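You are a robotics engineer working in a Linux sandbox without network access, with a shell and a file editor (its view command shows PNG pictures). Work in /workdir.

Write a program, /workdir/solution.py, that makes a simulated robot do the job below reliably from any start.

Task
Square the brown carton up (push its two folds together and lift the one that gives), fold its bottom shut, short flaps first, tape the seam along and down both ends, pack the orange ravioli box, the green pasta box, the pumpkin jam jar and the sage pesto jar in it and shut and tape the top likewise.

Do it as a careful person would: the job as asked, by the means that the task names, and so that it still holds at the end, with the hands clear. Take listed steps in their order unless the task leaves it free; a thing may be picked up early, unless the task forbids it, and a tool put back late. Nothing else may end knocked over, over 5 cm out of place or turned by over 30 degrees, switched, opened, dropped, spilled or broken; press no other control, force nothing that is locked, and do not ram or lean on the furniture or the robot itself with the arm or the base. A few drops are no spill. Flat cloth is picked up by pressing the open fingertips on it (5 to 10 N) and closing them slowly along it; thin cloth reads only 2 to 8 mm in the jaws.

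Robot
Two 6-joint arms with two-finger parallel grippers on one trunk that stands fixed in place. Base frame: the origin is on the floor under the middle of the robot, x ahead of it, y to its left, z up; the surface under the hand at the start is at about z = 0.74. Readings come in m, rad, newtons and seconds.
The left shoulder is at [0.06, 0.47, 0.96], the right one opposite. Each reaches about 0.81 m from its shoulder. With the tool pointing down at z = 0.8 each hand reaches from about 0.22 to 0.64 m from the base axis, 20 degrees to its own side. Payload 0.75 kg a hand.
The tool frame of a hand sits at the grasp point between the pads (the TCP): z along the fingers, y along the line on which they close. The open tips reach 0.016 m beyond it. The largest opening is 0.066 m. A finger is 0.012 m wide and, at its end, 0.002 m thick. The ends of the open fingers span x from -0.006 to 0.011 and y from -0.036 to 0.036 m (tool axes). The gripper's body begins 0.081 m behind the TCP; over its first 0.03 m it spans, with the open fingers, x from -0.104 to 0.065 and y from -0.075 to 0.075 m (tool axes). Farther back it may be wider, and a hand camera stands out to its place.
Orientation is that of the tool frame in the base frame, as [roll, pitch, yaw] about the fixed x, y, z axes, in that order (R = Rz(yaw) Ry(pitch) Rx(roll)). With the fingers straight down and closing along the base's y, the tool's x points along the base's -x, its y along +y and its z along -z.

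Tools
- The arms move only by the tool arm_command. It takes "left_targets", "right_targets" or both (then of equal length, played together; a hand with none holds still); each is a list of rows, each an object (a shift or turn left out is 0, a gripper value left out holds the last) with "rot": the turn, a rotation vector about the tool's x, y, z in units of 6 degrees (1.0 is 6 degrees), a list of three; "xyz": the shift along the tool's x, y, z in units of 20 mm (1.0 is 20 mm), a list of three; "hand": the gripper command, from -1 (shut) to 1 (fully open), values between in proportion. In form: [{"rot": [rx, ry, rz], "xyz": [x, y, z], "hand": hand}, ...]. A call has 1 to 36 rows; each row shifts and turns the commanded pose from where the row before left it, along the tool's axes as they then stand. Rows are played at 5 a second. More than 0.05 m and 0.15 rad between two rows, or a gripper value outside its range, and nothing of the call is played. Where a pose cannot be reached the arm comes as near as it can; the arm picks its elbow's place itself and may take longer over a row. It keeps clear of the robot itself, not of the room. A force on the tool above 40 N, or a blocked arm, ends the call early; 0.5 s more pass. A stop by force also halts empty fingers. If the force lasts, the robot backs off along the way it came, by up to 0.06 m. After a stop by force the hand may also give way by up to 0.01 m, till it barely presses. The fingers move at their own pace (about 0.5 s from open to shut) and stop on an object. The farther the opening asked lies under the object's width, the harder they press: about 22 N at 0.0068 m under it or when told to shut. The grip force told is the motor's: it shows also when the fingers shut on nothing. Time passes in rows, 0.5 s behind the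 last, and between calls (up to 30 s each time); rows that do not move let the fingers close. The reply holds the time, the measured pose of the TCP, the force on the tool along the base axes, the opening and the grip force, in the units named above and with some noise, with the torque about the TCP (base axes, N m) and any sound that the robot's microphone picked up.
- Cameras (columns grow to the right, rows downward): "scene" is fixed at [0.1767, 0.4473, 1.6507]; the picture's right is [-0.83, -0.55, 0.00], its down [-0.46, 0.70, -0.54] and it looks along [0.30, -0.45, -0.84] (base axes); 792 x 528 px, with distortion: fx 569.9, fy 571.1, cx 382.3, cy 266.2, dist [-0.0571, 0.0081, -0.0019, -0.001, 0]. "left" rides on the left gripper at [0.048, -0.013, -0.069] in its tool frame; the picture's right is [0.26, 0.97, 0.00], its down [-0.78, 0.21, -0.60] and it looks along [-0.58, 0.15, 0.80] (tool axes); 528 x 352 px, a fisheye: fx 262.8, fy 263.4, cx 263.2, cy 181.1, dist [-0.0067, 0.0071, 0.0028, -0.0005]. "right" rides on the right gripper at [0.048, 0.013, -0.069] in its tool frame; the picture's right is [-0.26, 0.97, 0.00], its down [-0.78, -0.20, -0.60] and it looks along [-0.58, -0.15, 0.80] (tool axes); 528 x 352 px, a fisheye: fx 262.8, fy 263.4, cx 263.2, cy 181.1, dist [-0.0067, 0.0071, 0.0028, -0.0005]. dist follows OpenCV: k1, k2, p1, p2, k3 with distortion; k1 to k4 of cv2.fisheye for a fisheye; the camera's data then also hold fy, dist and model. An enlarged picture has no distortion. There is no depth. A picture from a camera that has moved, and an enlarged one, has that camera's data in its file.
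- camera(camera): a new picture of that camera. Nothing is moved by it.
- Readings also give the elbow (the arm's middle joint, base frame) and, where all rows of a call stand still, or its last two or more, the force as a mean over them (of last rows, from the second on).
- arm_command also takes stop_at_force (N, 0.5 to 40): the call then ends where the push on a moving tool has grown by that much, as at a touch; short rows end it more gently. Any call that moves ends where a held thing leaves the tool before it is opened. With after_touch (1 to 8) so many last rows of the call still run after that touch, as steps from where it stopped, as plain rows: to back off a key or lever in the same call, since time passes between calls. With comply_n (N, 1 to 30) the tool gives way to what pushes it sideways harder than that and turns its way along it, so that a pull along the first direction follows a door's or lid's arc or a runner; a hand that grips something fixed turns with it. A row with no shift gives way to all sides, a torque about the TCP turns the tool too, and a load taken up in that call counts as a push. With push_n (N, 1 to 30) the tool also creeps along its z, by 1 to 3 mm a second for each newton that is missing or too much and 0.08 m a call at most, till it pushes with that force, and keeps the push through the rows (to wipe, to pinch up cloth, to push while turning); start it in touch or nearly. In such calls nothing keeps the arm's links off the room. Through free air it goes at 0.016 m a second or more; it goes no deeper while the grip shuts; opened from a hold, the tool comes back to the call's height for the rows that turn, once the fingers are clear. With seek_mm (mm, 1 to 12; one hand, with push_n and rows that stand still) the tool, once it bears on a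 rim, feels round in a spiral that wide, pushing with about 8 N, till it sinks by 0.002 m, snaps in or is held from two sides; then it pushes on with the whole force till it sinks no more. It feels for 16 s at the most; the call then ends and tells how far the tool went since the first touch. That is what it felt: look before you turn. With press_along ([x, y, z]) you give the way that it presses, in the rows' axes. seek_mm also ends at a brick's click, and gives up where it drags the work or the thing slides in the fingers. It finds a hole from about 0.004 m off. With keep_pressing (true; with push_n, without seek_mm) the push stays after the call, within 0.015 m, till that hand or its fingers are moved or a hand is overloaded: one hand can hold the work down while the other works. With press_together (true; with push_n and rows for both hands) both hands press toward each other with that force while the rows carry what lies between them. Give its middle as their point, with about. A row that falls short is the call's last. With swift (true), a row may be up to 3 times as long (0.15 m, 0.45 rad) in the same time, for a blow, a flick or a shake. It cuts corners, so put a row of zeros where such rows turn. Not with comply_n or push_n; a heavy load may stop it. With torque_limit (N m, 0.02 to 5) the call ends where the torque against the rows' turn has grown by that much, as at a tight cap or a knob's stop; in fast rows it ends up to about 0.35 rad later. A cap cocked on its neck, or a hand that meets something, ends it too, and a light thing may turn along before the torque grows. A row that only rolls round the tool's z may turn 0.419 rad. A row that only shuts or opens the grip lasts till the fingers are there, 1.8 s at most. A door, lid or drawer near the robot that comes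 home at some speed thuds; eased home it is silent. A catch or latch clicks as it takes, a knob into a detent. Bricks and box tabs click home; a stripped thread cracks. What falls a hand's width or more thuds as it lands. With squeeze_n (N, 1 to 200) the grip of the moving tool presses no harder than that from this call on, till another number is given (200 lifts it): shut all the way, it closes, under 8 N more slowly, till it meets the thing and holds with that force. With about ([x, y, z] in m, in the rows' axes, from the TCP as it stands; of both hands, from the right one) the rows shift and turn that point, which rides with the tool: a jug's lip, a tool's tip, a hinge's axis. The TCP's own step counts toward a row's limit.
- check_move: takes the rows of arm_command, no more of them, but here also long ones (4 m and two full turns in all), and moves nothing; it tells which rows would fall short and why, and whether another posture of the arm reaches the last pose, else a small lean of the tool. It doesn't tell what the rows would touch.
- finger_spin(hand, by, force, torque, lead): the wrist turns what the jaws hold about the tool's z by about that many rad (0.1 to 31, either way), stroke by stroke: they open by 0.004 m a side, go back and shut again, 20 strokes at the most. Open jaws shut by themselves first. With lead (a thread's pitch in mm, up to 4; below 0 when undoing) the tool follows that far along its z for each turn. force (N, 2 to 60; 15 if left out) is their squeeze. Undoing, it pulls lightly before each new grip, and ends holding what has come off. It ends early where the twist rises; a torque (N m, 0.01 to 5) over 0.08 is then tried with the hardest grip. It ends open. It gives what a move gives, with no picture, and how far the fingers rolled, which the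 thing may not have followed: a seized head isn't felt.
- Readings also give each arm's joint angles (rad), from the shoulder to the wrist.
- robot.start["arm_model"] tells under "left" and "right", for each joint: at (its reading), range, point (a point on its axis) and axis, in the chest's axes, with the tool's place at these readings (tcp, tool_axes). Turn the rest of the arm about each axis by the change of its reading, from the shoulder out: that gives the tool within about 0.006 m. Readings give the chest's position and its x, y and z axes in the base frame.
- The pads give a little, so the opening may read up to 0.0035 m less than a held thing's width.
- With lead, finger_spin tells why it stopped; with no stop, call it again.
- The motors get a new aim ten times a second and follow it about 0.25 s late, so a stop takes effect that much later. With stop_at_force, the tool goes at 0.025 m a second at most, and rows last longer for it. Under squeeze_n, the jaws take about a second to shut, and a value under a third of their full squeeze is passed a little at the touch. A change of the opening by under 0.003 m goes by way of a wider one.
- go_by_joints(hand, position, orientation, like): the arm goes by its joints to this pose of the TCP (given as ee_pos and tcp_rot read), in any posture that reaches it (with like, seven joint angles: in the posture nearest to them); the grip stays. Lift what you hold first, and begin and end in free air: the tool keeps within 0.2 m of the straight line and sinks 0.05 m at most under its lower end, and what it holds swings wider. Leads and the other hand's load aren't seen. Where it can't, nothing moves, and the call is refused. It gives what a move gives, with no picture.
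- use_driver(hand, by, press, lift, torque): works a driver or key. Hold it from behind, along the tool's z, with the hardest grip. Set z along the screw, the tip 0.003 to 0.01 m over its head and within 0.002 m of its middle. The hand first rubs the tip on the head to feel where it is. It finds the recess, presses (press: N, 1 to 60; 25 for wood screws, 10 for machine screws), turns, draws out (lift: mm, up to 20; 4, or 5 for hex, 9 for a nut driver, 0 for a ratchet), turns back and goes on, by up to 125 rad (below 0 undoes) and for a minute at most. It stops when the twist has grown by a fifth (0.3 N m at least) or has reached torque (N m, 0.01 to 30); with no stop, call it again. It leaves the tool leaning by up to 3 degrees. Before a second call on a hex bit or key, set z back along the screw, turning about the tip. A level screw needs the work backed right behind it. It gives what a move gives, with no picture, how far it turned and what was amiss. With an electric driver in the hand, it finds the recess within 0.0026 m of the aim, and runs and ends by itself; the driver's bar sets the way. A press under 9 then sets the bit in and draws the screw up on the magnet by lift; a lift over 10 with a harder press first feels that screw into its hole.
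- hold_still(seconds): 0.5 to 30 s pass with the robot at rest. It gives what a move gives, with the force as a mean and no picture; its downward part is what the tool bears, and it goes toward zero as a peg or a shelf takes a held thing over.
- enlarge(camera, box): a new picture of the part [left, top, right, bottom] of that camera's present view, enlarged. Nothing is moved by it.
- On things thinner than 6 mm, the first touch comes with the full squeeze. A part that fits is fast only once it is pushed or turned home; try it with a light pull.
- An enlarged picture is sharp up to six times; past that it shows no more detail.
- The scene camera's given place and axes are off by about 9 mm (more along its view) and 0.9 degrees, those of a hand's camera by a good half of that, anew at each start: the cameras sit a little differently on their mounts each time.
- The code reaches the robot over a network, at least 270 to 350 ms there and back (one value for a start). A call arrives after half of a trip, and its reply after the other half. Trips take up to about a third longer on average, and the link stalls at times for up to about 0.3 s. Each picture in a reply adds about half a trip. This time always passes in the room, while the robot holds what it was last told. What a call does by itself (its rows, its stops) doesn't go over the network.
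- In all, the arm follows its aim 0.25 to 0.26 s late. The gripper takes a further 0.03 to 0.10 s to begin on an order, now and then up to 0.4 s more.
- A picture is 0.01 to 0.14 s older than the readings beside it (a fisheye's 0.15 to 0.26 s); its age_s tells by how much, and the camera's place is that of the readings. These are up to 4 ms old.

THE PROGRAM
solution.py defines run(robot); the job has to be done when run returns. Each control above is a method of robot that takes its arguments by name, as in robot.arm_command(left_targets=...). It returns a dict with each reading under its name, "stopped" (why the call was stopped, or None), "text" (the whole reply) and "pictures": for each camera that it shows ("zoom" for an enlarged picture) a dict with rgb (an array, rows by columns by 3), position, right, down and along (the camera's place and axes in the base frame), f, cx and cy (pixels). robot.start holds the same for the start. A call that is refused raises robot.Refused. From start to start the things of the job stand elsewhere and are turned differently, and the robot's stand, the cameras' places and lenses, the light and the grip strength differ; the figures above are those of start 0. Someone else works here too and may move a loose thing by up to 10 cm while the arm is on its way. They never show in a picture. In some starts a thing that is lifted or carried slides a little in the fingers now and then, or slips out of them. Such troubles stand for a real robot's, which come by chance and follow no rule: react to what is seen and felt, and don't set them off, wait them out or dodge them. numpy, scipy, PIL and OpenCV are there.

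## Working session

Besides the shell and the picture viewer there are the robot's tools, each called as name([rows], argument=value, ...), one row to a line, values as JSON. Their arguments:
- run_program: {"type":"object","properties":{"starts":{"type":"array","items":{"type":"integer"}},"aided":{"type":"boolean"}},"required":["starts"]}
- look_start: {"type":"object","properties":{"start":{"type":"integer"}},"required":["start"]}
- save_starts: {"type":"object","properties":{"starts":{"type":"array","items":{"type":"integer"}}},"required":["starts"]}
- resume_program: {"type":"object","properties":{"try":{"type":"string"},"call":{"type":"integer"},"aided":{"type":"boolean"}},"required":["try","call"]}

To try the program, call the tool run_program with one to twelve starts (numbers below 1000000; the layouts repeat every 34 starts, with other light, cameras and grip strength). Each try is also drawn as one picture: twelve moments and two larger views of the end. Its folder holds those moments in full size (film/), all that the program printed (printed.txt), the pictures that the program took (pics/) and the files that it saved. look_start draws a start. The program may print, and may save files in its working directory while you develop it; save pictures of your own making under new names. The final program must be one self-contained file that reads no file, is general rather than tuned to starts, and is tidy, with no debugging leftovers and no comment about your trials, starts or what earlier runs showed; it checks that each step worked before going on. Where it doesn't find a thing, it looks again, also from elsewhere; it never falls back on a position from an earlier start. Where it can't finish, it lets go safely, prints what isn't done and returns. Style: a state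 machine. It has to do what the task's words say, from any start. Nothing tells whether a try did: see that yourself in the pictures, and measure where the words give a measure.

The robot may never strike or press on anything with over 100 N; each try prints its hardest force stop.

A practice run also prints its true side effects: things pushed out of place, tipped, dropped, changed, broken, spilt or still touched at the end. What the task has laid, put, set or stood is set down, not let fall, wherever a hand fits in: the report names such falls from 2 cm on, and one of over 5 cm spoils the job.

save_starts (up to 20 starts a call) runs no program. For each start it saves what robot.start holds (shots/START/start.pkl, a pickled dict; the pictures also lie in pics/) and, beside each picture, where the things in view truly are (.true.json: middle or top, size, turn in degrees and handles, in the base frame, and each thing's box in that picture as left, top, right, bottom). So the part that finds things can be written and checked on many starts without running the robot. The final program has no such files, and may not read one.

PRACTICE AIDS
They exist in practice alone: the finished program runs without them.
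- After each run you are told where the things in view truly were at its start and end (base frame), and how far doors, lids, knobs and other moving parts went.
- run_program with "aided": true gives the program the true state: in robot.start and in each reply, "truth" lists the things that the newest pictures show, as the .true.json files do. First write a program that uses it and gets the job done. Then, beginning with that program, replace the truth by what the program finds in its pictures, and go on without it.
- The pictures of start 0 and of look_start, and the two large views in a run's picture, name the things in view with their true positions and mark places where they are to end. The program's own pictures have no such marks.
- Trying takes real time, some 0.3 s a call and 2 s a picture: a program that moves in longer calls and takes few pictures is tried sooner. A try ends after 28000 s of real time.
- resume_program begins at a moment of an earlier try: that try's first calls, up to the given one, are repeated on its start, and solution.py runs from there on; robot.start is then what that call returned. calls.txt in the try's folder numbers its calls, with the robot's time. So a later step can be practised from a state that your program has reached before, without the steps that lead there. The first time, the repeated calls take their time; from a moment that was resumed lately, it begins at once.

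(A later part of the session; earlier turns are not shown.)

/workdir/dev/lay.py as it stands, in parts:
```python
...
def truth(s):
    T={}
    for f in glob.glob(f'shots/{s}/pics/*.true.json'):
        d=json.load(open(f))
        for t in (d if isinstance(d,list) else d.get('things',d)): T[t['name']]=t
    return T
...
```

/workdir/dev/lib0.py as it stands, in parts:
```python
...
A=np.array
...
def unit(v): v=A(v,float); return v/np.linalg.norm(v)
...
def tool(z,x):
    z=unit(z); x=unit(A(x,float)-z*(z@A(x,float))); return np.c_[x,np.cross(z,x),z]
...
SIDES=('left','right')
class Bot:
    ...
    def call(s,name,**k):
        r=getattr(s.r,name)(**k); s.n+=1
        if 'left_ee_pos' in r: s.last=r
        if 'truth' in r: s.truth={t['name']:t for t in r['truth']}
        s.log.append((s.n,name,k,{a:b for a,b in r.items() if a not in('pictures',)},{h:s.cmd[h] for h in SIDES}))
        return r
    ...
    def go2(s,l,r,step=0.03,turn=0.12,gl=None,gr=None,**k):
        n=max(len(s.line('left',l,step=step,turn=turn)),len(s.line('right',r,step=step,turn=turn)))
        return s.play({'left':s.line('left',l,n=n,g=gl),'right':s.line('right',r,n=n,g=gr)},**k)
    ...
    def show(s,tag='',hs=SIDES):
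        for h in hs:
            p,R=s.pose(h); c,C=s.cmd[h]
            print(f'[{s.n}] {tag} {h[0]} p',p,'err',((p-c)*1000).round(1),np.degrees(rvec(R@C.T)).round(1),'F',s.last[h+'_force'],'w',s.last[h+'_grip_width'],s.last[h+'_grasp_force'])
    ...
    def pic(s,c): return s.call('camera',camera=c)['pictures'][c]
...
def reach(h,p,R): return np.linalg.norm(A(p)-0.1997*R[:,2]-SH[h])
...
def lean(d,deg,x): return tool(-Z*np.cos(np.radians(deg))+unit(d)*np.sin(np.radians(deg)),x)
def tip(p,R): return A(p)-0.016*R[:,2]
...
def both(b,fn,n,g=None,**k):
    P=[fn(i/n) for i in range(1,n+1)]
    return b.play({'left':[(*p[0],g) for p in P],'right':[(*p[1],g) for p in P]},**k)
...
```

```bash
cd /workdir
cat > dev/flap.py <<'E'
def fl(b,name):
    t=b.truth['brown carton '+name+' flap']; p=A(t['pivot']); ax=unit(t['axis']); return p,np.cross(ax,Z),ax
def arc(f,a,r,off=0.008):
    p,i,ax=f; a=np.radians(a); return p+r*(Z*np.cos(a)+i*np.sin(a))+off*(Z*np.sin(a)-i*np.cos(a))
def brief(b,tag=''):
    b.pic('scene'); t=b.truth; s=''.join(f" {''.join(w[0] for w in n.split()[2:])}={x['now']:.0f}" for n,x in sorted(t.items()) if 'now' in x and (abs(x['now'])>0.6 or 'bottom' in n))
    x=t.get('brown carton inside'); k=t.get('brown carton',{}); print(f'[{b.n}] {tag}:',s,'|',x and (x['top'],x['yaw']),k.get('tilt'))
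E
cat > dev/e14.py <<'E'
def main(b):
    b.pic('scene'); F=[fl(b,'left bottom'),fl(b,'right bottom')]; print(F)
    def pair(a,r,ln,off=0.008,up=0):
        out=[]
        for f in F:
            R=lean(f[1],ln,-f[1]); out.append((tip(arc(f,a,r,off)+Z*up,R),R))
        return out
    b.go2(*pair(0,0.055,35,0.03),gl=0.0,gr=0.0)
    both(b,lambda s:pair(0,0.055,35,0.03-0.02*s),3)
    both(b,lambda s:pair(90*s,0.055-0.01*s,35,0.01-0.007*s),12); brief(b,'90'); b.show()
    both(b,lambda s:pair(90,0.045,35,0.003,0.07*s),4); brief(b,'rel')
    both(b,lambda s:pair(90,0.045,35,0.003,0.07*(1-s)),4)
    both(b,lambda s:pair(90+35*s,0.045,35,0.003),6); brief(b,'125'); b.show()
    both(b,lambda s:pair(125,0.045,35,0.003,0.10*s),5); brief(b,'rel')
    G=[fl(b,'front bottom'),fl(b,'back bottom')]; v=unit(np.cross(Z,G[0][1]))
    def pair2(a,r,off,up=0,fw=0):
        out=[]
        for f,s in zip(G,(1,-1)):
            R=lean(-s*v,45,s*v); out.append((tip(arc(f,a,r,off)+s*v*0.025+Z*up-f[1]*(0.034-fw*(s>0)),R),R))
        return out
    b.go2(*pair2(0,0.06,0.025,0.05),gl=1,gr=1); b.go2(*pair2(0,0.06,0.025))
    both(b,lambda s:pair2(30*s,0.06,0.025-0.02*s),6); brief(b,'30'); b.show()
    both(b,lambda s:pair2(30+30*s,0.06,0.005),5); brief(b,'60'); b.show()
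    both(b,lambda s:pair2(60+30*s,0.06-0.005*s,0.005),5); brief(b,'90'); b.show()
E
./mk -r 025 45 dev/flap.py dev/e14.py
```

```text
runs/025_start14 camera
```

resume_program(try="runs/025_start14", call=45, aided=true)

```text
start 14: the program ran to its end; ended at 222 s after 20 calls; force stops 1, the hardest at 41 N; side effects: pc carton front bottom is still touched; pc carton back bottom is still touched; picture: runs/026_start14/film.png
truly, at the start (base frame, m): brown carton middle [0.369, -0.03, 0.742], turned -72.0 degrees; orange ravioli box middle [0.518, 0.282, 0.768], turned -83.0 degrees; brown carton inside top [0.327, -0.044, 0.818], turned -72.0 degrees; green pasta box middle [0.424, 0.271, 0.768], turned -83.0 degrees; pumpkin jam jar middle [0.314, 0.306, 0.772], turned -83.0 degrees; sage pesto jar middle [0.325, 0.211, 0.772], turned -83.0 degrees; gift board middle [0.414, 0.27, 0.744], turned -83.0 degrees; brown carton left wall middle [0.358, 0.004, 0.748], turned to 2.0 degrees (shut 90.0, open 0.0); brown carton left bottom flap middle [0.278, -0.023, 0.748], turned to 0.0 degrees (shut 90.0, open 0.0); brown carton front bottom flap middle [0.285, -0.058, 0.742], turned to 0.0 degrees (shut 90.0, open 0.0); brown carton left top flap middle [0.439, 0.031, 0.748], turned to 0.0 degrees (shut 90.0, open 0.0); brown carton front top flap middle [0.454, -0.002, 0.742], turned to 0.0 degrees (shut 90.0, open 0.0); brown carton back wall middle [0.417, -0.172, 0.751], turned to 178.0 degrees (shut 90.0, open 0.0); brown carton back bottom flap middle [0.332, -0.2, 0.751], turned to 0.0 degrees (shut 90.0, open 0.0); brown carton back top flap middle [0.501, -0.144, 0.751], turned to 0.0 degrees (shut 90.0, open 0.0);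 brown carton right bottom flap middle [0.347, -0.232, 0.744], turned to -0.0 degrees (shut 90.0, open 0.0)
truly, at the end (base frame, m): brown carton middle [0.234, -0.074, 0.866], turned -97.0 degrees; orange ravioli box middle [0.518, 0.282, 0.768], turned -83.0 degrees; brown carton inside top [0.31, -0.084, 0.911], turned -97.0 degrees; green pasta box middle [0.424, 0.271, 0.768], turned -83.0 degrees; pumpkin jam jar middle [0.314, 0.306, 0.772], turned -83.0 degrees; sage pesto jar middle [0.325, 0.211, 0.772], turned -83.0 degrees; brown carton front bottom flap middle [0.235, -0.075, 0.955], turned to 2.3 degrees (shut 90.0, open 0.0); brown carton back bottom flap middle [0.384, -0.092, 0.955], turned to 3.6 degrees (shut 90.0, open 0.0); brown carton left bottom flap middle [0.32, -0.005, 0.932], turned to 60.4 degrees (shut 90.0, open 0.0); brown carton right bottom flap middle [0.3, -0.166, 0.939], turned to 48.5 degrees (shut 90.0, open 0.0); brown carton back wall middle [0.387, -0.092, 0.866], turned to 89.6 degrees (shut 90.0, open 0.0); brown carton left wall middle [0.324, 0.028, 0.866], turned to 90.4 degrees (shut 90.0, open 0.0); brown carton right wall middle [0.297, -0.194, 0.866], turned to 90.4 degrees (shut 90.0, open 0.0); brown carton front top flap middle [0.235, -0.075, 0.778], turned to 1.3 degrees (shut 90.0, open 0.0); brown carton left top flap middle [0.324, 0.028, 0.782], turned to -0.0 degrees (shut 90.0, open 0.0); brown carton back top flap middle [0.386, -0.092, 0.778], turned to 0.3 degrees (shut 90.0, open 0.0)
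truly, parts that move: brown carton left wall turns from 90 (shut) to 0 (open) degrees: 2 at the start, 2 to 100.8 on the way, 90.4 at the end; brown carton left bottom flap turns from 90 (shut) to 0 (open) degrees: 0 at the start, 0 to 113.5 on the way, 60.4 at the end; brown carton front bottom flap turns from 90 (shut) to 0 (open) degrees: 0 at the start, -6.5 to 3.4 on the way, 2.3 at the end; brown carton left top flap turns from 90 (shut) to 0 (open) degrees: 0 at the start, 0 to 0 on the way, -0 at the end; brown carton front top flap turns from 90 (shut) to 0 (open) degrees: 0 at the start, 0 to 2.8 on the way, 1.3 at the end; brown carton back wall turns from 90 (shut) to 0 (open) degrees: 178 at the start, 79.2 to 178 on the way, 89.6 at the end; brown carton back bottom flap turns from 90 (shut) to 0 (open) degrees: 0 at the start, -6.7 to 4.5 on the way, 3.6 at the end; brown carton back top flap turns from 90 (shut) to 0 (open) degrees: 0 at the start, -1.1 to 4.3 on the way, 0.3 at the end
[(array([0.367, 0.02 , 0.913]), array([-0.04  , -0.9992,  0.    ]), array([ 0.9992, -0.04  ,  0.    ])), (array([ 0.327, -0.2  ,  0.913]), array([ 0.04  ,  0.9992, -0.    ]), array([-0.9992,  0.04  ,  0.    ]))]
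[50] 90:  bbf=-7 btf=4 bw=84 fbf=-6 lbf=62 lw=96 rbf=61 rw=96 | ([0.352, -0.1, 0.911], -100.0) 90
[50]  l p [ 0.3712 -0.0156  0.9499] err [ 5.6  0.2 20.8] [-1.2 -1.3  0.5] F [2.2, 1.3, 13.7] w 0.0332 0.3
[50]  r p [ 0.3332 -0.1623  0.951 ] err [ 4.8  1.9 21.9] [ 2.5 -1.9 -0.3] F [1.1, -2.7, 16.5] w 0.0328 0.1
[52] rel:  bbf=-2 btf=1 bw=86 fbf=-2 lbf=37 lw=94 rbf=35 rw=94 | ([0.346, -0.102, 0.911], -99.0) 90
[55] 125:  bbf=-0 btf=2 bw=88 fbf=-2 lbf=114 lw=92 rbf=91 rw=92 | ([0.349, -0.098, 0.911], -99.0) 90
[55]  l p [ 0.3649 -0.013   0.9154] err [-0.9 -3.6 12.6] [-0.6 -0.8 -0. ] F [1.7, -3.1, 7.7] w 0.033 0.1
[55]  r p [ 0.3324 -0.1626  0.9282] err [ 4.2  8.  25.4] [ 2.9 -3.3  1.4] F [1.5, 3.0, 18.5] w 0.0325 0.0
[57] rel:  bbf=-0 bw=88 fbf=-2 lbf=60 lw=92 rbf=49 rw=92 | ([0.345, -0.097, 0.911], -99.0) 90
[61] 30:  bbf=2 bw=90 fbf=0 ftf=2 lbf=60 lw=90 rbf=48 rw=90 | ([0.309, -0.083, 0.911], -96.0) 90
[61]  l p [ 0.2652 -0.0438  0.9822] err [-1.4  4.  -0.6] [ 0.8 -0.4 -0.1] F [-7.6, 10.1, -1.3] w 0.0661 0.0
[61]  r p [ 0.4265 -0.1437  0.978 ] err [ 3.1 -2.5 -4.8] [-0.2  1.4 -0.4] F [10.5, 4.9, 0.4] w 0.0659 0.0
[63] 60:  bbf=4 btf=-1 bw=90 fbf=3 ftf=3 lbf=60 lw=90 rbf=48 rw=90 | ([0.308, -0.084, 0.911], -97.0) 90
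[63]  l p [ 0.2668 -0.0555  0.9713] err [-23.3  -3.9   8.7] [ 0.3  1.2 -1.7] F [-19.1, 16.2, 7.7] w 0.0662 0.3
[63]  r p [ 0.4213 -0.1478  0.98  ] err [ 21.4 -10.4  17.4] [ 2.1 -0.8 -4.1] F [22.5, -2.6, 13.3] w 0.0632 0.0
  STOP 64 stopped in row 5 (right hand): the force on the tool passed its limit at 41 N (the readings are from after the
[65] 90:  bbf=4 bw=90 fbf=2 ftf=1 lbf=60 lw=90 rbf=48 rw=90 | ([0.31, -0.084, 0.911], -97.0) 90
[65]  l p [ 0.2658 -0.0607  0.9582] err [0. 0. 0.] [0. 0. 0.] F [-1.3, 0.3, -2.8] w 0.0661 0.0
[65]  r p [ 0.4234 -0.1511  0.9809] err [0. 0. 0.] [0. 0. 0.] F [-1.5, -1.8, 0.1] w 0.0656 0.1
```

```bash
cd /workdir
cat > dev/e15.py <<'E'
def main(b):
    t=time.time()
    b.call('hold_still',seconds=30); print('hold',time.time()-t,b.last['clock']); t=time.time()
    time.sleep(29); b.call('hold_still',seconds=1); print('sleep',time.time()-t,b.last['clock']); t=time.time()
E
./mk dev/e15.py
```

```text
(no output)
```

run_program(starts=[14,2,11,1,33,0], aided=true)

```text
start 14: the program ran to its end; ended at 62 s after 2 calls; force stops 0; side effects: none; picture: runs/027_start14/film.png
truly, at the start (base frame, m): brown carton middle [0.369, -0.03, 0.742], turned -72.0 degrees; orange ravioli box middle [0.518, 0.282, 0.768], turned -83.0 degrees; brown carton inside top [0.327, -0.044, 0.818], turned -72.0 degrees; green pasta box middle [0.424, 0.271, 0.768], turned -83.0 degrees; pumpkin jam jar middle [0.314, 0.306, 0.772], turned -83.0 degrees; sage pesto jar middle [0.325, 0.211, 0.772], turned -83.0 degrees; gift board middle [0.414, 0.27, 0.744], turned -83.0 degrees; brown carton left wall middle [0.358, 0.004, 0.748], turned to 2.0 degrees (shut 90.0, open 0.0); brown carton left bottom flap middle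 [0.278, -0.023, 0.748], turned to 0.0 degrees (shut 90.0, open 0.0); brown carton front bottom flap middle [0.285, -0.058, 0.742], turned to 0.0 degrees (shut 90.0, open 0.0); brown carton left top flap middle [0.439, 0.031, 0.748], turned to 0.0 degrees (shut 90.0, open 0.0); brown carton front top flap middle [0.454, -0.002, 0.742], turned to 0.0 degrees (shut 90.0, open 0.0); brown carton back wall middle [0.417, -0.172, 0.751], turned to 178.0 degrees (shut 90.0, open 0.0); brown carton back bottom flap middle [0.332, -0.2, 0.751], turned to 0.0 degrees (shut 90.0, open 0.0); brown carton back top flap middle [0.501, -0.144, 0.751], turned to 0.0 degrees (shut 90.0, open 0.0); brown carton right bottom flap middle [0.347, -0.232, 0.744], turned to -0.0 degrees (shut 90.0, open 0.0)
truly, at the end (base frame, m): brown carton middle [0.369, -0.03, 0.742], turned -72.0 degrees; orange ravioli box middle [0.518, 0.282, 0.768], turned -83.0 degrees; brown carton inside top [0.327, -0.044, 0.818], turned -72.0 degrees; green pasta box middle [0.424, 0.271, 0.768], turned -83.0 degrees; pumpkin jam jar middle [0.314, 0.306, 0.772], turned -83.0 degrees; sage pesto jar middle [0.325, 0.211, 0.772], turned -83.0 degrees; gift board middle [0.414, 0.27, 0.744], turned -83.0 degrees; brown carton left wall middle [0.358, 0.004, 0.748], turned to 2.0 degrees (shut 90.0, open 0.0); brown carton left bottom flap middle [0.278, -0.023, 0.748], turned to 0.0 degrees (shut 90.0, open 0.0); brown carton front bottom flap middle [0.285, -0.058, 0.742], turned to 0.0 degrees (shut 90.0, open 0.0); brown carton left top flap middle [0.439, 0.031, 0.748], turned to 0.0 degrees (shut 90.0, open 0.0); brown carton front top flap middle [0.454, -0.002, 0.742], turned to 0.0 degrees (shut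 90.0, open 0.0); brown carton back wall middle [0.417, -0.172, 0.751], turned to 178.0 degrees (shut 90.0, open 0.0); brown carton back bottom flap middle [0.332, -0.2, 0.751], turned to 0.0 degrees (shut 90.0, open 0.0); brown carton back top flap middle [0.501, -0.144, 0.751], turned to 0.0 degrees (shut 90.0, open 0.0); brown carton right bottom flap middle [0.347, -0.232, 0.744], turned to -0.0 degrees (shut 90.0, open 0.0)
truly, parts that move: brown carton left wall turns from 90 (shut) to 0 (open) degrees: 2 at the start, 2 to 2 on the way, 2 at the end; brown carton left bottom flap turns from 90 (shut) to 0 (open) degrees: 0 at the start, 0 to 0 on the way, 0 at the end; brown carton front bottom flap turns from 90 (shut) to 0 (open) degrees: 0 at the start, 0 to 0 on the way, 0 at the end; brown carton left top flap turns from 90 (shut) to 0 (open) degrees: 0 at the start, 0 to 0 on the way, 0 at the end; brown carton front top flap turns from 90 (shut) to 0 (open) degrees: 0 at the start, 0 to 0 on the way, 0 at the end; brown carton back wall turns from 90 (shut) to 0 (open) degrees: 178 at the start, 178 to 178 on the way, 178 at the end; brown carton back bottom flap turns from 90 (shut) to 0 (open) degrees: 0 at the start, 0 to 0 on the way, 0 at the end; brown carton back top flap turns from 90 (shut) to 0 (open) degrees: 0 at the start, 0 to 0 on the way, 0 at the end
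hold 31.953656673431396 30.8
sleep 61.72433304786682 61.7

start 2: the program ran to its end; ended at 62 s after 2 calls; force stops 0; side effects: none; picture: runs/027_start2/film.png
truly, at the start (base frame, m): brown carton middle [0.475, -0.11, 0.742], turned -90.0 degrees; orange ravioli box middle [0.513, 0.098, 0.768], turned -179.0 degrees; brown carton inside top [0.43, -0.11, 0.818], turned -90.0 degrees; green pasta box middle [0.511, 0.193, 0.768], turned -179.0 degrees; pumpkin jam jar middle [0.557, 0.299, 0.772], turned -179.0 degrees; sage pesto jar middle [0.461, 0.297, 0.772], turned -179.0 degrees; brown carton left bottom flap middle [0.39, -0.075, 0.748], turned to 0.0 degrees (shut 90.0, open 0.0); brown carton front bottom flap middle [0.386, -0.11, 0.742], turned to 0.0 degrees (shut 90.0, open 0.0); brown carton back bottom flap middle [0.386, -0.26, 0.751], turned to 0.0 degrees (shut 90.0, open 0.0); brown carton left wall middle [0.475, -0.075, 0.748], turned to 2.0 degrees (shut 90.0, open 0.0); gift board middle [0.511, 0.203, 0.744], turned -179.0 degrees; brown carton right bottom flap middle [0.39, -0.295, 0.744], turned to -0.0 degrees (shut 90.0, open 0.0); brown carton back wall middle [0.475, -0.26, 0.751], turned to 178.0 degrees (shut 90.0, open 0.0); brown carton right wall middle [0.475, -0.295, 0.744], turned to 2.0 degrees (shut 90.0, open 0.0); brown carton left top flap middle [0.56, -0.075, 0.748], turned to 0.0 degrees (shut 90.0, open 0.0); brown carton front top flap middle [0.564, -0.11, 0.742], turned to 0.0 degrees (shut 90.0, open 0.0)
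truly, at the end (base frame, m): brown carton middle [0.475, -0.11, 0.742], turned -90.0 degrees; orange ravioli box middle [0.513, 0.098, 0.768], turned -179.0 degrees; brown carton inside top [0.43, -0.11, 0.818], turned -90.0 degrees; green pasta box middle [0.511, 0.193, 0.768], turned -179.0 degrees; pumpkin jam jar middle [0.557, 0.299, 0.772], turned -179.0 degrees; sage pesto jar middle [0.461, 0.297, 0.772], turned -179.0 degrees; brown carton left bottom flap middle [0.39, -0.075, 0.748], turned to 0.0 degrees (shut 90.0, open 0.0); brown carton front bottom flap middle [0.386, -0.11, 0.742], turned to 0.0 degrees (shut 90.0, open 0.0); brown carton back bottom flap middle [0.386, -0.26, 0.751], turned to 0.0 degrees (shut 90.0, open 0.0); gift board middle [0.511, 0.203, 0.744], turned -179.0 degrees; brown carton left wall middle [0.475, -0.075, 0.748], turned to 2.0 degrees (shut 90.0, open 0.0); brown carton right bottom flap middle [0.39, -0.295, 0.744], turned to -0.0 degrees (shut 90.0, open 0.0); brown carton back wall middle [0.475, -0.26, 0.751], turned to 178.0 degrees (shut 90.0, open 0.0); brown carton right wall middle [0.475, -0.295, 0.744], turned to 2.0 degrees (shut 90.0, open 0.0); brown carton left top flap middle [0.56, -0.075, 0.748], turned to 0.0 degrees (shut 90.0, open 0.0); brown carton front top flap middle [0.564, -0.11, 0.742], turned to 0.0 degrees (shut 90.0, open 0.0)
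truly, parts that move: brown carton left bottom flap turns from 90 (shut) to 0 (open) degrees: 0 at the start, 0 to 0 on the way, 0 at the end; brown carton front bottom flap turns from 90 (shut) to 0 (open) degrees: 0 at the start, 0 to 0 on the way, 0 at the end; brown carton back bottom flap turns from 90 (shut) to 0 (open) degrees: 0 at the start, 0 to 0 on the way, 0 at the end; brown carton left wall turns from 90 (shut) to 0 (open) degrees: 2 at the start, 2 to 2 on the way, 2 at the end; brown carton right bottom flap turns from 90 (shut) to 0 (open) degrees: -0 at the start, -0 to -0 on the way, -0 at the end; brown carton back wall turns from 90 (shut) to 0 (open) degrees: 178 at the start, 178 to 178 on the way, 178 at the end; brown carton right wall turns from 90 (shut) to 0 (open) degrees: 2 at the start, 2 to 2 on the way, 2 at the end; brown carton left top flap turns from 90 (shut) to 0 (open) degrees: 0 at the start, 0 to 0 on the way, 0 at the end
hold 28.326945066452026 30.7
sleep 58.20050883293152 61.5

start 11: the program ran to its end; ended at 62 s after 2 calls; force stops 0; side effects: none; picture: runs/027_start11/film.png
truly, at the start (base frame, m): brown carton middle [0.425, -0.16, 0.742], turned -90.0 degrees; orange ravioli box middle [0.43, 0.151, 0.768], turned 95.0 degrees; brown carton inside top [0.38, -0.16, 0.818], turned -90.0 degrees; green pasta box middle [0.525, 0.159, 0.768], turned 95.0 degrees; pumpkin jam jar middle [0.634, 0.121, 0.772], turned 95.0 degrees; sage pesto jar middle [0.625, 0.216, 0.772], turned 95.0 degrees; brown carton left bottom flap middle [0.34, -0.125, 0.748], turned to 0.0 degrees (shut 90.0, open 0.0); gift board middle [0.535, 0.16, 0.744], turned 95.0 degrees; brown carton front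 bottom flap middle [0.336, -0.16, 0.742], turned to 0.0 degrees (shut 90.0, open 0.0); brown carton left wall middle [0.425, -0.125, 0.748], turned to 2.0 degrees (shut 90.0, open 0.0); brown carton back bottom flap middle [0.336, -0.31, 0.751], turned to 0.0 degrees (shut 90.0, open 0.0); brown carton left top flap middle [0.51, -0.125, 0.748], turned to 0.0 degrees (shut 90.0, open 0.0); brown carton back wall middle [0.425, -0.31, 0.751], turned to 178.0 degrees (shut 90.0, open 0.0); brown carton front top flap middle [0.514, -0.16, 0.742], turned to 0.0 degrees (shut 90.0, open 0.0); brown carton right bottom flap middle [0.34, -0.345, 0.744], turned to -0.0 degrees (shut 90.0, open 0.0); brown carton back top flap middle [0.514, -0.31, 0.751], turned to 0.0 degrees (shut 90.0, open 0.0)
truly, at the end (base frame, m): brown carton middle [0.425, -0.16, 0.742], turned -90.0 degrees; orange ravioli box middle [0.43, 0.151, 0.768], turned 95.0 degrees; brown carton inside top [0.38, -0.16, 0.818], turned -90.0 degrees; green pasta box middle [0.525, 0.159, 0.768], turned 95.0 degrees; pumpkin jam jar middle [0.634, 0.121, 0.772], turned 95.0 degrees; sage pesto jar middle [0.625, 0.216, 0.772], turned 95.0 degrees; brown carton left bottom flap middle [0.34, -0.125, 0.748], turned to 0.0 degrees (shut 90.0, open 0.0); gift board middle [0.535, 0.16, 0.744], turned 95.0 degrees; brown carton front bottom flap middle [0.336, -0.16, 0.742], turned to 0.0 degrees (shut 90.0, open 0.0); brown carton left wall middle [0.425, -0.125, 0.748], turned to 2.0 degrees (shut 90.0, open 0.0); brown carton back bottom flap middle [0.336, -0.31, 0.751], turned to 0.0 degrees (shut 90.0, open 0.0); brown carton left top flap middle [0.51, -0.125, 0.748], turned to 0.0 degrees (shut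 90.0, open 0.0); brown carton back wall middle [0.425, -0.31, 0.751], turned to 178.0 degrees (shut 90.0, open 0.0); brown carton front top flap middle [0.514, -0.16, 0.742], turned to 0.0 degrees (shut 90.0, open 0.0); brown carton right bottom flap middle [0.34, -0.345, 0.744], turned to -0.0 degrees (shut 90.0, open 0.0); brown carton back top flap middle [0.514, -0.31, 0.751], turned to 0.0 degrees (shut 90.0, open 0.0)
truly, parts that move: brown carton left bottom flap turns from 90 (shut) to 0 (open) degrees: 0 at the start, 0 to 0 on the way, 0 at the end; brown carton front bottom flap turns from 90 (shut) to 0 (open) degrees: 0 at the start, 0 to 0 on the way, 0 at the end; brown carton left wall turns from 90 (shut) to 0 (open) degrees: 2 at the start, 2 to 2 on the way, 2 at the end; brown carton back bottom flap turns from 90 (shut) to 0 (open) degrees: 0 at the start, 0 to 0 on the way, 0 at the end; brown carton left top flap turns from 90 (shut) to 0 (open) degrees: 0 at the start, 0 to 0 on the way, 0 at the end; brown carton back wall turns from 90 (shut) to 0 (open) degrees: 178 at the start, 178 to 178 on the way, 178 at the end; brown carton front top flap turns from 90 (shut) to 0 (open) degrees: 0 at the start, 0 to 0 on the way, 0 at the end; brown carton right bottom flap turns from 90 (shut) to 0 (open) degrees: -0 at the start, -0 to -0 on the way, -0 at the end
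hold 28.63892936706543 30.7
sleep 56.677327156066895 61.5

start 1: the program ran to its end; ended at 62 s after 2 calls; force stops 0; side effects: none; picture: runs/027_start1/film.png
truly, at the start (base frame, m): brown carton middle [0.34, -0.163, 0.742], turned -75.0 degrees; orange ravioli box middle [0.569, 0.083, 0.768], turned -94.0 degrees; brown carton inside top [0.297, -0.175, 0.818], turned -75.0 degrees; green pasta box middle [0.474, 0.089, 0.768], turned -94.0 degrees; pumpkin jam jar middle [0.373, 0.145, 0.772], turned -94.0 degrees; sage pesto jar middle [0.366, 0.049, 0.772], turned -94.0 degrees; brown carton back wall middle [0.38, -0.307, 0.751], turned to 178.0 degrees (shut 90.0, open 0.0); brown carton left wall middle [0.331, -0.129, 0.748], turned to 2.0 degrees (shut 90.0, open 0.0); brown carton front bottom flap middle [0.255, -0.186, 0.742], turned to 0.0 degrees (shut 90.0, open 0.0); brown carton front top flap middle [0.426, -0.139, 0.742], turned to 0.0 degrees (shut 90.0, open 0.0); brown carton back bottom flap middle [0.294, -0.331, 0.751], turned to 0.0 degrees (shut 90.0, open 0.0); brown carton back top flap middle [0.466, -0.284, 0.751], turned to 0.0 degrees (shut 90.0, open 0.0); brown carton left bottom flap middle [0.249, -0.151, 0.748], turned to 0.0 degrees (shut 90.0, open 0.0); brown carton left top flap middle [0.413, -0.106, 0.748], turned to 0.0 degrees (shut 90.0, open 0.0); gift board middle [0.464, 0.09, 0.744], turned -94.0 degrees; carton leaflet middle [0.676, -0.268, 0.873], turned -105.0 degrees
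truly, at the end (base frame, m): brown carton middle [0.34, -0.163, 0.742], turned -75.0 degrees; orange ravioli box middle [0.569, 0.083, 0.768], turned -94.0 degrees; brown carton inside top [0.297, -0.175, 0.818], turned -75.0 degrees; green pasta box middle [0.474, 0.089, 0.768], turned -94.0 degrees; pumpkin jam jar middle [0.373, 0.145, 0.772], turned -94.0 degrees; sage pesto jar middle [0.366, 0.049, 0.772], turned -94.0 degrees; brown carton back wall middle [0.38, -0.307, 0.751], turned to 178.0 degrees (shut 90.0, open 0.0); brown carton left wall middle [0.331, -0.129, 0.748], turned to 2.0 degrees (shut 90.0, open 0.0); brown carton front bottom flap middle [0.255, -0.186, 0.742], turned to 0.0 degrees (shut 90.0, open 0.0); brown carton front top flap middle [0.426, -0.139, 0.742], turned to 0.0 degrees (shut 90.0, open 0.0); brown carton back bottom flap middle [0.294, -0.331, 0.751], turned to 0.0 degrees (shut 90.0, open 0.0); brown carton back top flap middle [0.466, -0.284, 0.751], turned to 0.0 degrees (shut 90.0, open 0.0); brown carton left bottom flap middle [0.249, -0.151, 0.748], turned to 0.0 degrees (shut 90.0, open 0.0); brown carton left top flap middle [0.413, -0.106, 0.748], turned to 0.0 degrees (shut 90.0, open 0.0); gift board middle [0.464, 0.09, 0.744], turned -94.0 degrees; carton leaflet middle [0.676, -0.268, 0.873], turned -105.0 degrees
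truly, parts that move: brown carton back wall turns from 90 (shut) to 0 (open) degrees: 178 at the start, 178 to 178 on the way, 178 at the end; brown carton left wall turns from 90 (shut) to 0 (open) degrees: 2 at the start, 2 to 2 on the way, 2 at the end; brown carton front bottom flap turns from 90 (shut) to 0 (open) degrees: 0 at the start, 0 to 0 on the way, 0 at the end; brown carton front top flap turns from 90 (shut) to 0 (open) degrees: 0 at the start, 0 to 0 on the way, 0 at the end; brown carton back bottom flap turns from 90 (shut) to 0 (open) degrees: 0 at the start, 0 to 0 on the way, 0 at the end; brown carton back top flap turns from 90 (shut) to 0 (open) degrees: 0 at the start, 0 to 0 on the way, 0 at the end; brown carton left bottom flap turns from 90 (shut) to 0 (open) degrees: 0 at the start, 0 to 0 on the way, 0 at the end; brown carton left top flap turns from 90 (shut) to 0 (open) degrees: 0 at the start, 0 to 0 on the way, 0 at the end
hold 29.327183485031128 30.7
sleep 63.093904972076416 61.5

start 33: the program ran to its end; ended at 62 s after 2 calls; force stops 0; side effects: none; picture: runs/027_start33/film.png
truly, at the start (base frame, m): brown carton middle [0.421, -0.151, 0.742], turned -102.0 degrees; orange ravioli box middle [0.557, 0.245, 0.768], turned -48.0 degrees; brown carton inside top [0.377, -0.142, 0.818], turned -102.0 degrees; green pasta box middle [0.487, 0.182, 0.768], turned -48.0 degrees; pumpkin jam jar middle [0.377, 0.147, 0.772], turned -48.0 degrees; sage pesto jar middle [0.441, 0.076, 0.772], turned -48.0 degrees; brown carton left wall middle [0.428, -0.117, 0.748], turned to 2.0 degrees (shut 90.0, open 0.0); brown carton front bottom flap middle [0.334, -0.133, 0.742], turned to 0.0 degrees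 (shut 90.0, open 0.0); brown carton left bottom flap middle [0.345, -0.1, 0.748], turned to 0.0 degrees (shut 90.0, open 0.0); brown carton back wall middle [0.391, -0.298, 0.751], turned to 178.0 degrees (shut 90.0, open 0.0); brown carton back bottom flap middle [0.304, -0.28, 0.751], turned to 0.0 degrees (shut 90.0, open 0.0); brown carton front top flap middle [0.508, -0.169, 0.742], turned to 0.0 degrees (shut 90.0, open 0.0); brown carton left top flap middle [0.511, -0.134, 0.748], turned to 0.0 degrees (shut 90.0, open 0.0); brown carton back top flap middle [0.478, -0.316, 0.751], turned to 0.0 degrees (shut 90.0, open 0.0); gift board middle [0.479, 0.175, 0.744], turned -48.0 degrees; red tape gun middle [0.424, -0.495, 0.769], turned 12.0 degrees
truly, at the end (base frame, m): brown carton middle [0.421, -0.151, 0.742], turned -102.0 degrees; orange ravioli box middle [0.557, 0.245, 0.768], turned -48.0 degrees; brown carton inside top [0.377, -0.142, 0.818], turned -102.0 degrees; green pasta box middle [0.487, 0.182, 0.768], turned -48.0 degrees; pumpkin jam jar middle [0.377, 0.147, 0.772], turned -48.0 degrees; sage pesto jar middle [0.441, 0.076, 0.772], turned -48.0 degrees; brown carton left wall middle [0.428, -0.117, 0.748], turned to 2.0 degrees (shut 90.0, open 0.0); brown carton front bottom flap middle [0.334, -0.133, 0.742], turned to 0.0 degrees (shut 90.0, open 0.0); brown carton left bottom flap middle [0.345, -0.1, 0.748], turned to 0.0 degrees (shut 90.0, open 0.0); brown carton back wall middle [0.391, -0.298, 0.751], turned to 178.0 degrees (shut 90.0, open 0.0); brown carton back bottom flap middle [0.304, -0.28, 0.751], turned to 0.0 degrees (shut 90.0, open 0.0); brown carton front top flap middle [0.508, -0.169, 0.742], turned to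 0.0 degrees (shut 90.0, open 0.0); brown carton left top flap middle [0.511, -0.134, 0.748], turned to 0.0 degrees (shut 90.0, open 0.0); brown carton back top flap middle [0.478, -0.316, 0.751], turned to 0.0 degrees (shut 90.0, open 0.0); gift board middle [0.479, 0.175, 0.744], turned -48.0 degrees; red tape gun middle [0.424, -0.495, 0.769], turned 12.0 degrees
truly, parts that move: brown carton left wall turns from 90 (shut) to 0 (open) degrees: 2 at the start, 2 to 2 on the way, 2 at the end; brown carton front bottom flap turns from 90 (shut) to 0 (open) degrees: 0 at the start, 0 to 0 on the way, 0 at the end; brown carton left bottom flap turns from 90 (shut) to 0 (open) degrees: 0 at the start, 0 to 0 on the way, 0 at the end; brown carton back wall turns from 90 (shut) to 0 (open) degrees: 178 at the start, 178 to 178 on the way, 178 at the end; brown carton back bottom flap turns from 90 (shut) to 0 (open) degrees: 0 at the start, 0 to 0 on the way, 0 at the end; brown carton front top flap turns from 90 (shut) to 0 (open) degrees: 0 at the start, 0 to 0 on the way, 0 at the end; brown carton left top flap turns from 90 (shut) to 0 (open) degrees: 0 at the start, 0 to 0 on the way, 0 at the end; brown carton back top flap turns from 90 (shut) to 0 (open) degrees: 0 at the start, 0 to 0 on the way, 0 at the end
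hold 27.3842990398407 30.7
sleep 57.93871068954468 61.6

start 0: the program ran to its end; ended at 62 s after 2 calls; force stops 0; side effects: none; picture: runs/027_start0/film.png
truly, at the start (base frame, m): brown carton middle [0.499, -0.138, 0.742], turned -97.0 degrees; orange ravioli box middle [0.463, 0.136, 0.768], turned 169.0 degrees; brown carton inside top [0.455, -0.132, 0.818], turned -97.0 degrees; green pasta box middle [0.481, 0.229, 0.768], turned 169.0 degrees; pumpkin jam jar middle [0.548, 0.323, 0.772], turned 169.0 degrees; sage pesto jar middle [0.454, 0.342, 0.772], turned 169.0 degrees; gift board middle [0.483, 0.239, 0.744], turned 169.0 degrees; brown carton left bottom flap middle [0.419, -0.092, 0.748], turned to 0.0 degrees (shut 90.0, open 0.0); brown carton front bottom flap middle [0.411, -0.127, 0.742], turned to 0.0 degrees (shut 90.0, open 0.0); brown carton back bottom flap middle [0.392, -0.275, 0.751], turned to 0.0 degrees (shut 90.0, open 0.0); brown carton left wall middle [0.503, -0.103, 0.748], turned to 2.0 degrees (shut 90.0, open 0.0); brown carton back wall middle [0.481, -0.286, 0.751], turned to 178.0 degrees (shut 90.0, open 0.0); brown carton left top flap middle [0.588, -0.113, 0.748], turned to 0.0 degrees (shut 90.0, open 0.0); brown carton front top flap middle [0.587, -0.148, 0.742], turned to 0.0 degrees (shut 90.0, open 0.0); brown carton back top flap middle [0.569, -0.297, 0.751], turned to 0.0 degrees (shut 90.0, open 0.0)
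truly, at the end (base frame, m): brown carton middle [0.499, -0.138, 0.742], turned -97.0 degrees; orange ravioli box middle [0.463, 0.136, 0.768], turned 169.0 degrees; brown carton inside top [0.455, -0.132, 0.818], turned -97.0 degrees; green pasta box middle [0.481, 0.229, 0.768], turned 169.0 degrees; pumpkin jam jar middle [0.548, 0.323, 0.772], turned 169.0 degrees; sage pesto jar middle [0.454, 0.342, 0.772], turned 169.0 degrees; gift board middle [0.483, 0.239, 0.744], turned 169.0 degrees; brown carton left bottom flap middle [0.419, -0.092, 0.748], turned to 0.0 degrees (shut 90.0, open 0.0); brown carton front bottom flap middle [0.411, -0.127, 0.742], turned to 0.0 degrees (shut 90.0, open 0.0); brown carton back bottom flap middle [0.392, -0.275, 0.751], turned to 0.0 degrees (shut 90.0, open 0.0); brown carton left wall middle [0.503, -0.103, 0.748], turned to 2.0 degrees (shut 90.0, open 0.0); brown carton back wall middle [0.481, -0.286, 0.751], turned to 178.0 degrees (shut 90.0, open 0.0); brown carton left top flap middle [0.588, -0.113, 0.748], turned to 0.0 degrees (shut 90.0, open 0.0); brown carton front top flap middle [0.587, -0.148, 0.742], turned to 0.0 degrees (shut 90.0, open 0.0); brown carton back top flap middle [0.569, -0.297, 0.751], turned to 0.0 degrees (shut 90.0, open 0.0)
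truly, parts that move: brown carton left bottom flap turns from 90 (shut) to 0 (open) degrees: 0 at the start, 0 to 0 on the way, 0 at the end; brown carton front bottom flap turns from 90 (shut) to 0 (open) degrees: 0 at the start, 0 to 0 on the way, 0 at the end; brown carton back bottom flap turns from 90 (shut) to 0 (open) degrees: 0 at the start, 0 to 0 on the way, 0 at the end; brown carton left wall turns from 90 (shut) to 0 (open) degrees: 2 at the start, 2 to 2 on the way, 2 at the end; brown carton back wall turns from 90 (shut) to 0 (open) degrees: 178 at the start, 178 to 178 on the way, 178 at the end; brown carton left top flap turns from 90 (shut) to 0 (open) degrees: 0 at the start, 0 to 0 on the way, 0 at the end; brown carton front top flap turns from 90 (shut) to 0 (open) degrees: 0 at the start, 0 to 0 on the way, 0 at the end; brown carton back top flap turns from 90 (shut) to 0 (open) degrees: 0 at the start, 0 to 0 on the way, 0 at the end
hold 28.57308840751648 30.7
sleep 58.73515033721924 61.5
```

```bash
cd /workdir; ls -ld --time-style=full-iso runs/02[7-9]* runs/03*
```

```text
drwxr-xr-x 4 agent agent 4096 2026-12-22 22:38:14.567511293 +0000 runs/027_start0
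drwxr-xr-x 4 agent agent 4096 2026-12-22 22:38:15.767511337 +0000 runs/027_start1
drwxr-xr-x 4 agent agent 4096 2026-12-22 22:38:39.171512192 +0000 runs/027_start11
drwxr-xr-x 4 agent agent 4096 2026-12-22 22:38:21.259511537 +0000 runs/027_start14
drwxr-xr-x 4 agent agent 4096 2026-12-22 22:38:14.727511299 +0000 runs/027_start2
drwxr-xr-x 4 agent agent 4096 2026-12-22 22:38:45.063512407 +0000 runs/027_start33ls: cannot access 'runs/03*': No such file or directory
```

```bash
cd /workdir
cat > dev/e16.py <<'E'
def main(b):
    b.pic('scene'); F=[fl(b,'left bottom'),fl(b,'right bottom')]
    def pair(a,r,ln,off=0.008,up=0,Fz=0):
        out=[]
        for f,h in zip(F,SIDES):
            z=lean(f[1],ln,X)[:,2]; u=np.cross(f[1],Z); u*=np.sign(u[0]); z=unit(z+0.15*u); R=tool(z,-u)
            out.append((tip(arc(f,a,r,off)+Z*up+u*0.01,R),R))
        return out
    b.go2(*pair(60,0.04,20,0.01,0.07),gl=-1,gr=-1); b.go2(*pair(60,0.04,20,0.01))
    both(b,lambda s:pair(60+75*s,0.04,20,0.003),10); brief(b,'135'); b.show()
    both(b,lambda s:pair(135,0.04,20,0.003,0.06*s),4); brief(b,'rel')
    for k in range(2):
        both(b,lambda s:pair(135,0.04,20,0.003,0.06*(1-s)),4); both(b,lambda s:pair(135,0.04,20,0.003,0.06*s),4)
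    brief(b,'cyc')
    both(b,lambda s:pair(135+20*s,0.04,20-20*s,0.003,0.06*(1-s)**2),10); brief(b,'155'); b.show()
    both(b,lambda s:pair(155-20*s,0.04,20*s,0.003,0.06*s*s),6); brief(b,'rel')
    for k in range(2):
        both(b,lambda s:pair(135,0.04,20,0.003,0.06*(1-s)),4); b.call('hold_still',seconds=20); brief(b,'held')
        both(b,lambda s:pair(135,0.04,20,0.003,0.06*s),4); brief(b,'rel')
E
./mk -r 026 57 dev/flap.py dev/e16.py
```

```text
runs/026_start14 camera
```

resume_program(try="runs/026_start14", call=57, aided=true)

```text
start 14: the program ran to its end; ended at 287 s after 26 calls; force stops 0; side effects: none; picture: runs/028_start14/film.png
truly, at the start (base frame, m): brown carton middle [0.369, -0.03, 0.742], turned -72.0 degrees; orange ravioli box middle [0.518, 0.282, 0.768], turned -83.0 degrees; brown carton inside top [0.327, -0.044, 0.818], turned -72.0 degrees; green pasta box middle [0.424, 0.271, 0.768], turned -83.0 degrees; pumpkin jam jar middle [0.314, 0.306, 0.772], turned -83.0 degrees; sage pesto jar middle [0.325, 0.211, 0.772], turned -83.0 degrees; gift board middle [0.414, 0.27, 0.744], turned -83.0 degrees; brown carton left wall middle [0.358, 0.004, 0.748], turned to 2.0 degrees (shut 90.0, open 0.0); brown carton left bottom flap middle [0.278, -0.023, 0.748], turned to 0.0 degrees (shut 90.0, open 0.0); brown carton front bottom flap middle [0.285, -0.058, 0.742], turned to 0.0 degrees (shut 90.0, open 0.0); brown carton left top flap middle [0.439, 0.031, 0.748], turned to 0.0 degrees (shut 90.0, open 0.0); brown carton front top flap middle [0.454, -0.002, 0.742], turned to 0.0 degrees (shut 90.0, open 0.0); brown carton back wall middle [0.417, -0.172, 0.751], turned to 178.0 degrees (shut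 90.0, open 0.0); brown carton back bottom flap middle [0.332, -0.2, 0.751], turned to 0.0 degrees (shut 90.0, open 0.0); brown carton back top flap middle [0.501, -0.144, 0.751], turned to 0.0 degrees (shut 90.0, open 0.0); brown carton right bottom flap middle [0.347, -0.232, 0.744], turned to -0.0 degrees (shut 90.0, open 0.0)
truly, at the end (base frame, m): brown carton middle [0.268, -0.072, 0.866], turned -104.0 degrees; orange ravioli box middle [0.518, 0.282, 0.768], turned -83.0 degrees; brown carton inside top [0.343, -0.091, 0.911], turned -104.0 degrees; green pasta box middle [0.424, 0.271, 0.768], turned -83.0 degrees; pumpkin jam jar middle [0.314, 0.306, 0.772], turned -83.0 degrees; sage pesto jar middle [0.325, 0.211, 0.772], turned -83.0 degrees; brown carton left bottom flap middle [0.358, -0.022, 0.918], turned to 82.5 degrees (shut 90.0, open 0.0); brown carton right bottom flap middle [0.326, -0.166, 0.912], turned to 91.4 degrees (shut 90.0, open 0.0); brown carton left wall middle [0.369, 0.014, 0.866], turned to 87.4 degrees (shut 90.0, open 0.0); brown carton right wall middle [0.315, -0.203, 0.866], turned to 87.4 degrees (shut 90.0, open 0.0); brown carton back bottom flap middle [0.416, -0.116, 0.955], turned to -0.4 degrees (shut 90.0, open 0.0); brown carton front bottom flap middle [0.267, -0.072, 0.955], turned to -1.3 degrees (shut 90.0, open 0.0); brown carton back wall middle [0.416, -0.116, 0.866], turned to 92.6 degrees (shut 90.0, open 0.0); brown carton left top flap middle [0.369, 0.014, 0.782], turned to -0.0 degrees (shut 90.0, open 0.0); brown carton right top flap middle [0.315, -0.203, 0.782], turned to 0.0 degrees (shut 90.0, open 0.0); brown carton front top flap middle [0.269, -0.073, 0.778], turned to 1.4 degrees (shut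 90.0, open 0.0)
truly, parts that move: brown carton left wall turns from 90 (shut) to 0 (open) degrees: 2 at the start, 2 to 98.4 on the way, 87.4 at the end; brown carton left bottom flap turns from 90 (shut) to 0 (open) degrees: 0 at the start, 0 to 148.6 on the way, 82.5 at the end; brown carton front bottom flap turns from 90 (shut) to 0 (open) degrees: 0 at the start, -6.5 to 0.3 on the way, -1.3 at the end; brown carton left top flap turns from 90 (shut) to 0 (open) degrees: 0 at the start, 0 to 0 on the way, -0 at the end; brown carton front top flap turns from 90 (shut) to 0 (open) degrees: 0 at the start, 0 to 1.4 on the way, 1.4 at the end; brown carton back wall turns from 90 (shut) to 0 (open) degrees: 178 at the start, 81.6 to 178 on the way, 92.6 at the end; brown carton back bottom flap turns from 90 (shut) to 0 (open) degrees: 0 at the start, -6.7 to 0 on the way, -0.4 at the end; brown carton back top flap turns from 90 (shut) to 0 (open) degrees: 0 at the start, -0.1 to 4.3 on the way, 0.9 at the end
[62] 135:  bbf=-0 bw=89 fbf=-1 lbf=121 lw=91 rbf=116 rw=91 | ([0.344, -0.097, 0.911], -99.0) 90
[62]  l p [ 0.3663 -0.0137  0.9088] err [-1.3 -4.   7.1] [-0.1 -0.5 -0.1] F [2.5, -7.0, 5.5] w 0.0001 20.5
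[62]  r p [ 0.3385 -0.1752  0.9165] err [ 0.9  5.9 14.8] [ 2.  -1.  -0.2] F [1.3, 4.3, 8.4] w 0.0002 20.6
[64] rel:  bbf=-0 bw=90 fbf=-1 lbf=70 lw=90 rbf=63 rw=90 | ([0.344, -0.097, 0.911], -99.0) 90
[69] cyc:  bbf=-0 btf=1 bw=91 fbf=-1 lbf=71 lw=89 rbf=67 rw=89 | ([0.346, -0.095, 0.911], -100.0) 90
[71] 155:  bbf=-0 btf=2 bw=91 fbf=-1 lbf=149 lw=89 rbf=156 rw=89 | None 90
[71]  l p [ 0.3682 -0.0045  0.8978] err [-0.  -0.1  4. ] [-0.4 -0.4  0.1] F [-7.5, 11.8, 0.8] w 0.0001 20.6
[71]  r p [ 0.3365 -0.1827  0.9042] err [-0.4  3.7 10.4] [ 1.8 -0.8  0.3] F [-4.2, -2.4, 3.6] w 0.0002 20.6
[73] rel:  bbf=-0 bw=93 fbf=-1 lbf=82 lw=87 rbf=86 rw=87 | ([0.347, -0.09, 0.911], -102.0) 90
[76] held:  bbf=-0 btf=1 bw=92 fbf=-1 lbf=126 lw=88 rbf=131 rw=88 | ([0.347, -0.09, 0.911], -102.0) 90
[78] rel:  bbf=-0 bw=93 fbf=-1 ftf=1 lbf=82 lw=87 rbf=93 rw=87 | ([0.345, -0.09, 0.911], -103.0) 90
[81] held:  bbf=-0 btf=1 bw=92 fbf=-1 lbf=125 lw=88 rbf=130 rw=88 | ([0.345, -0.09, 0.911], -103.0) 90
[83] rel:  bbf=-0 bw=93 fbf=-1 ftf=1 lbf=82 lw=87 rbf=91 rw=87 | ([0.343, -0.091, 0.911], -104.0) 90
```

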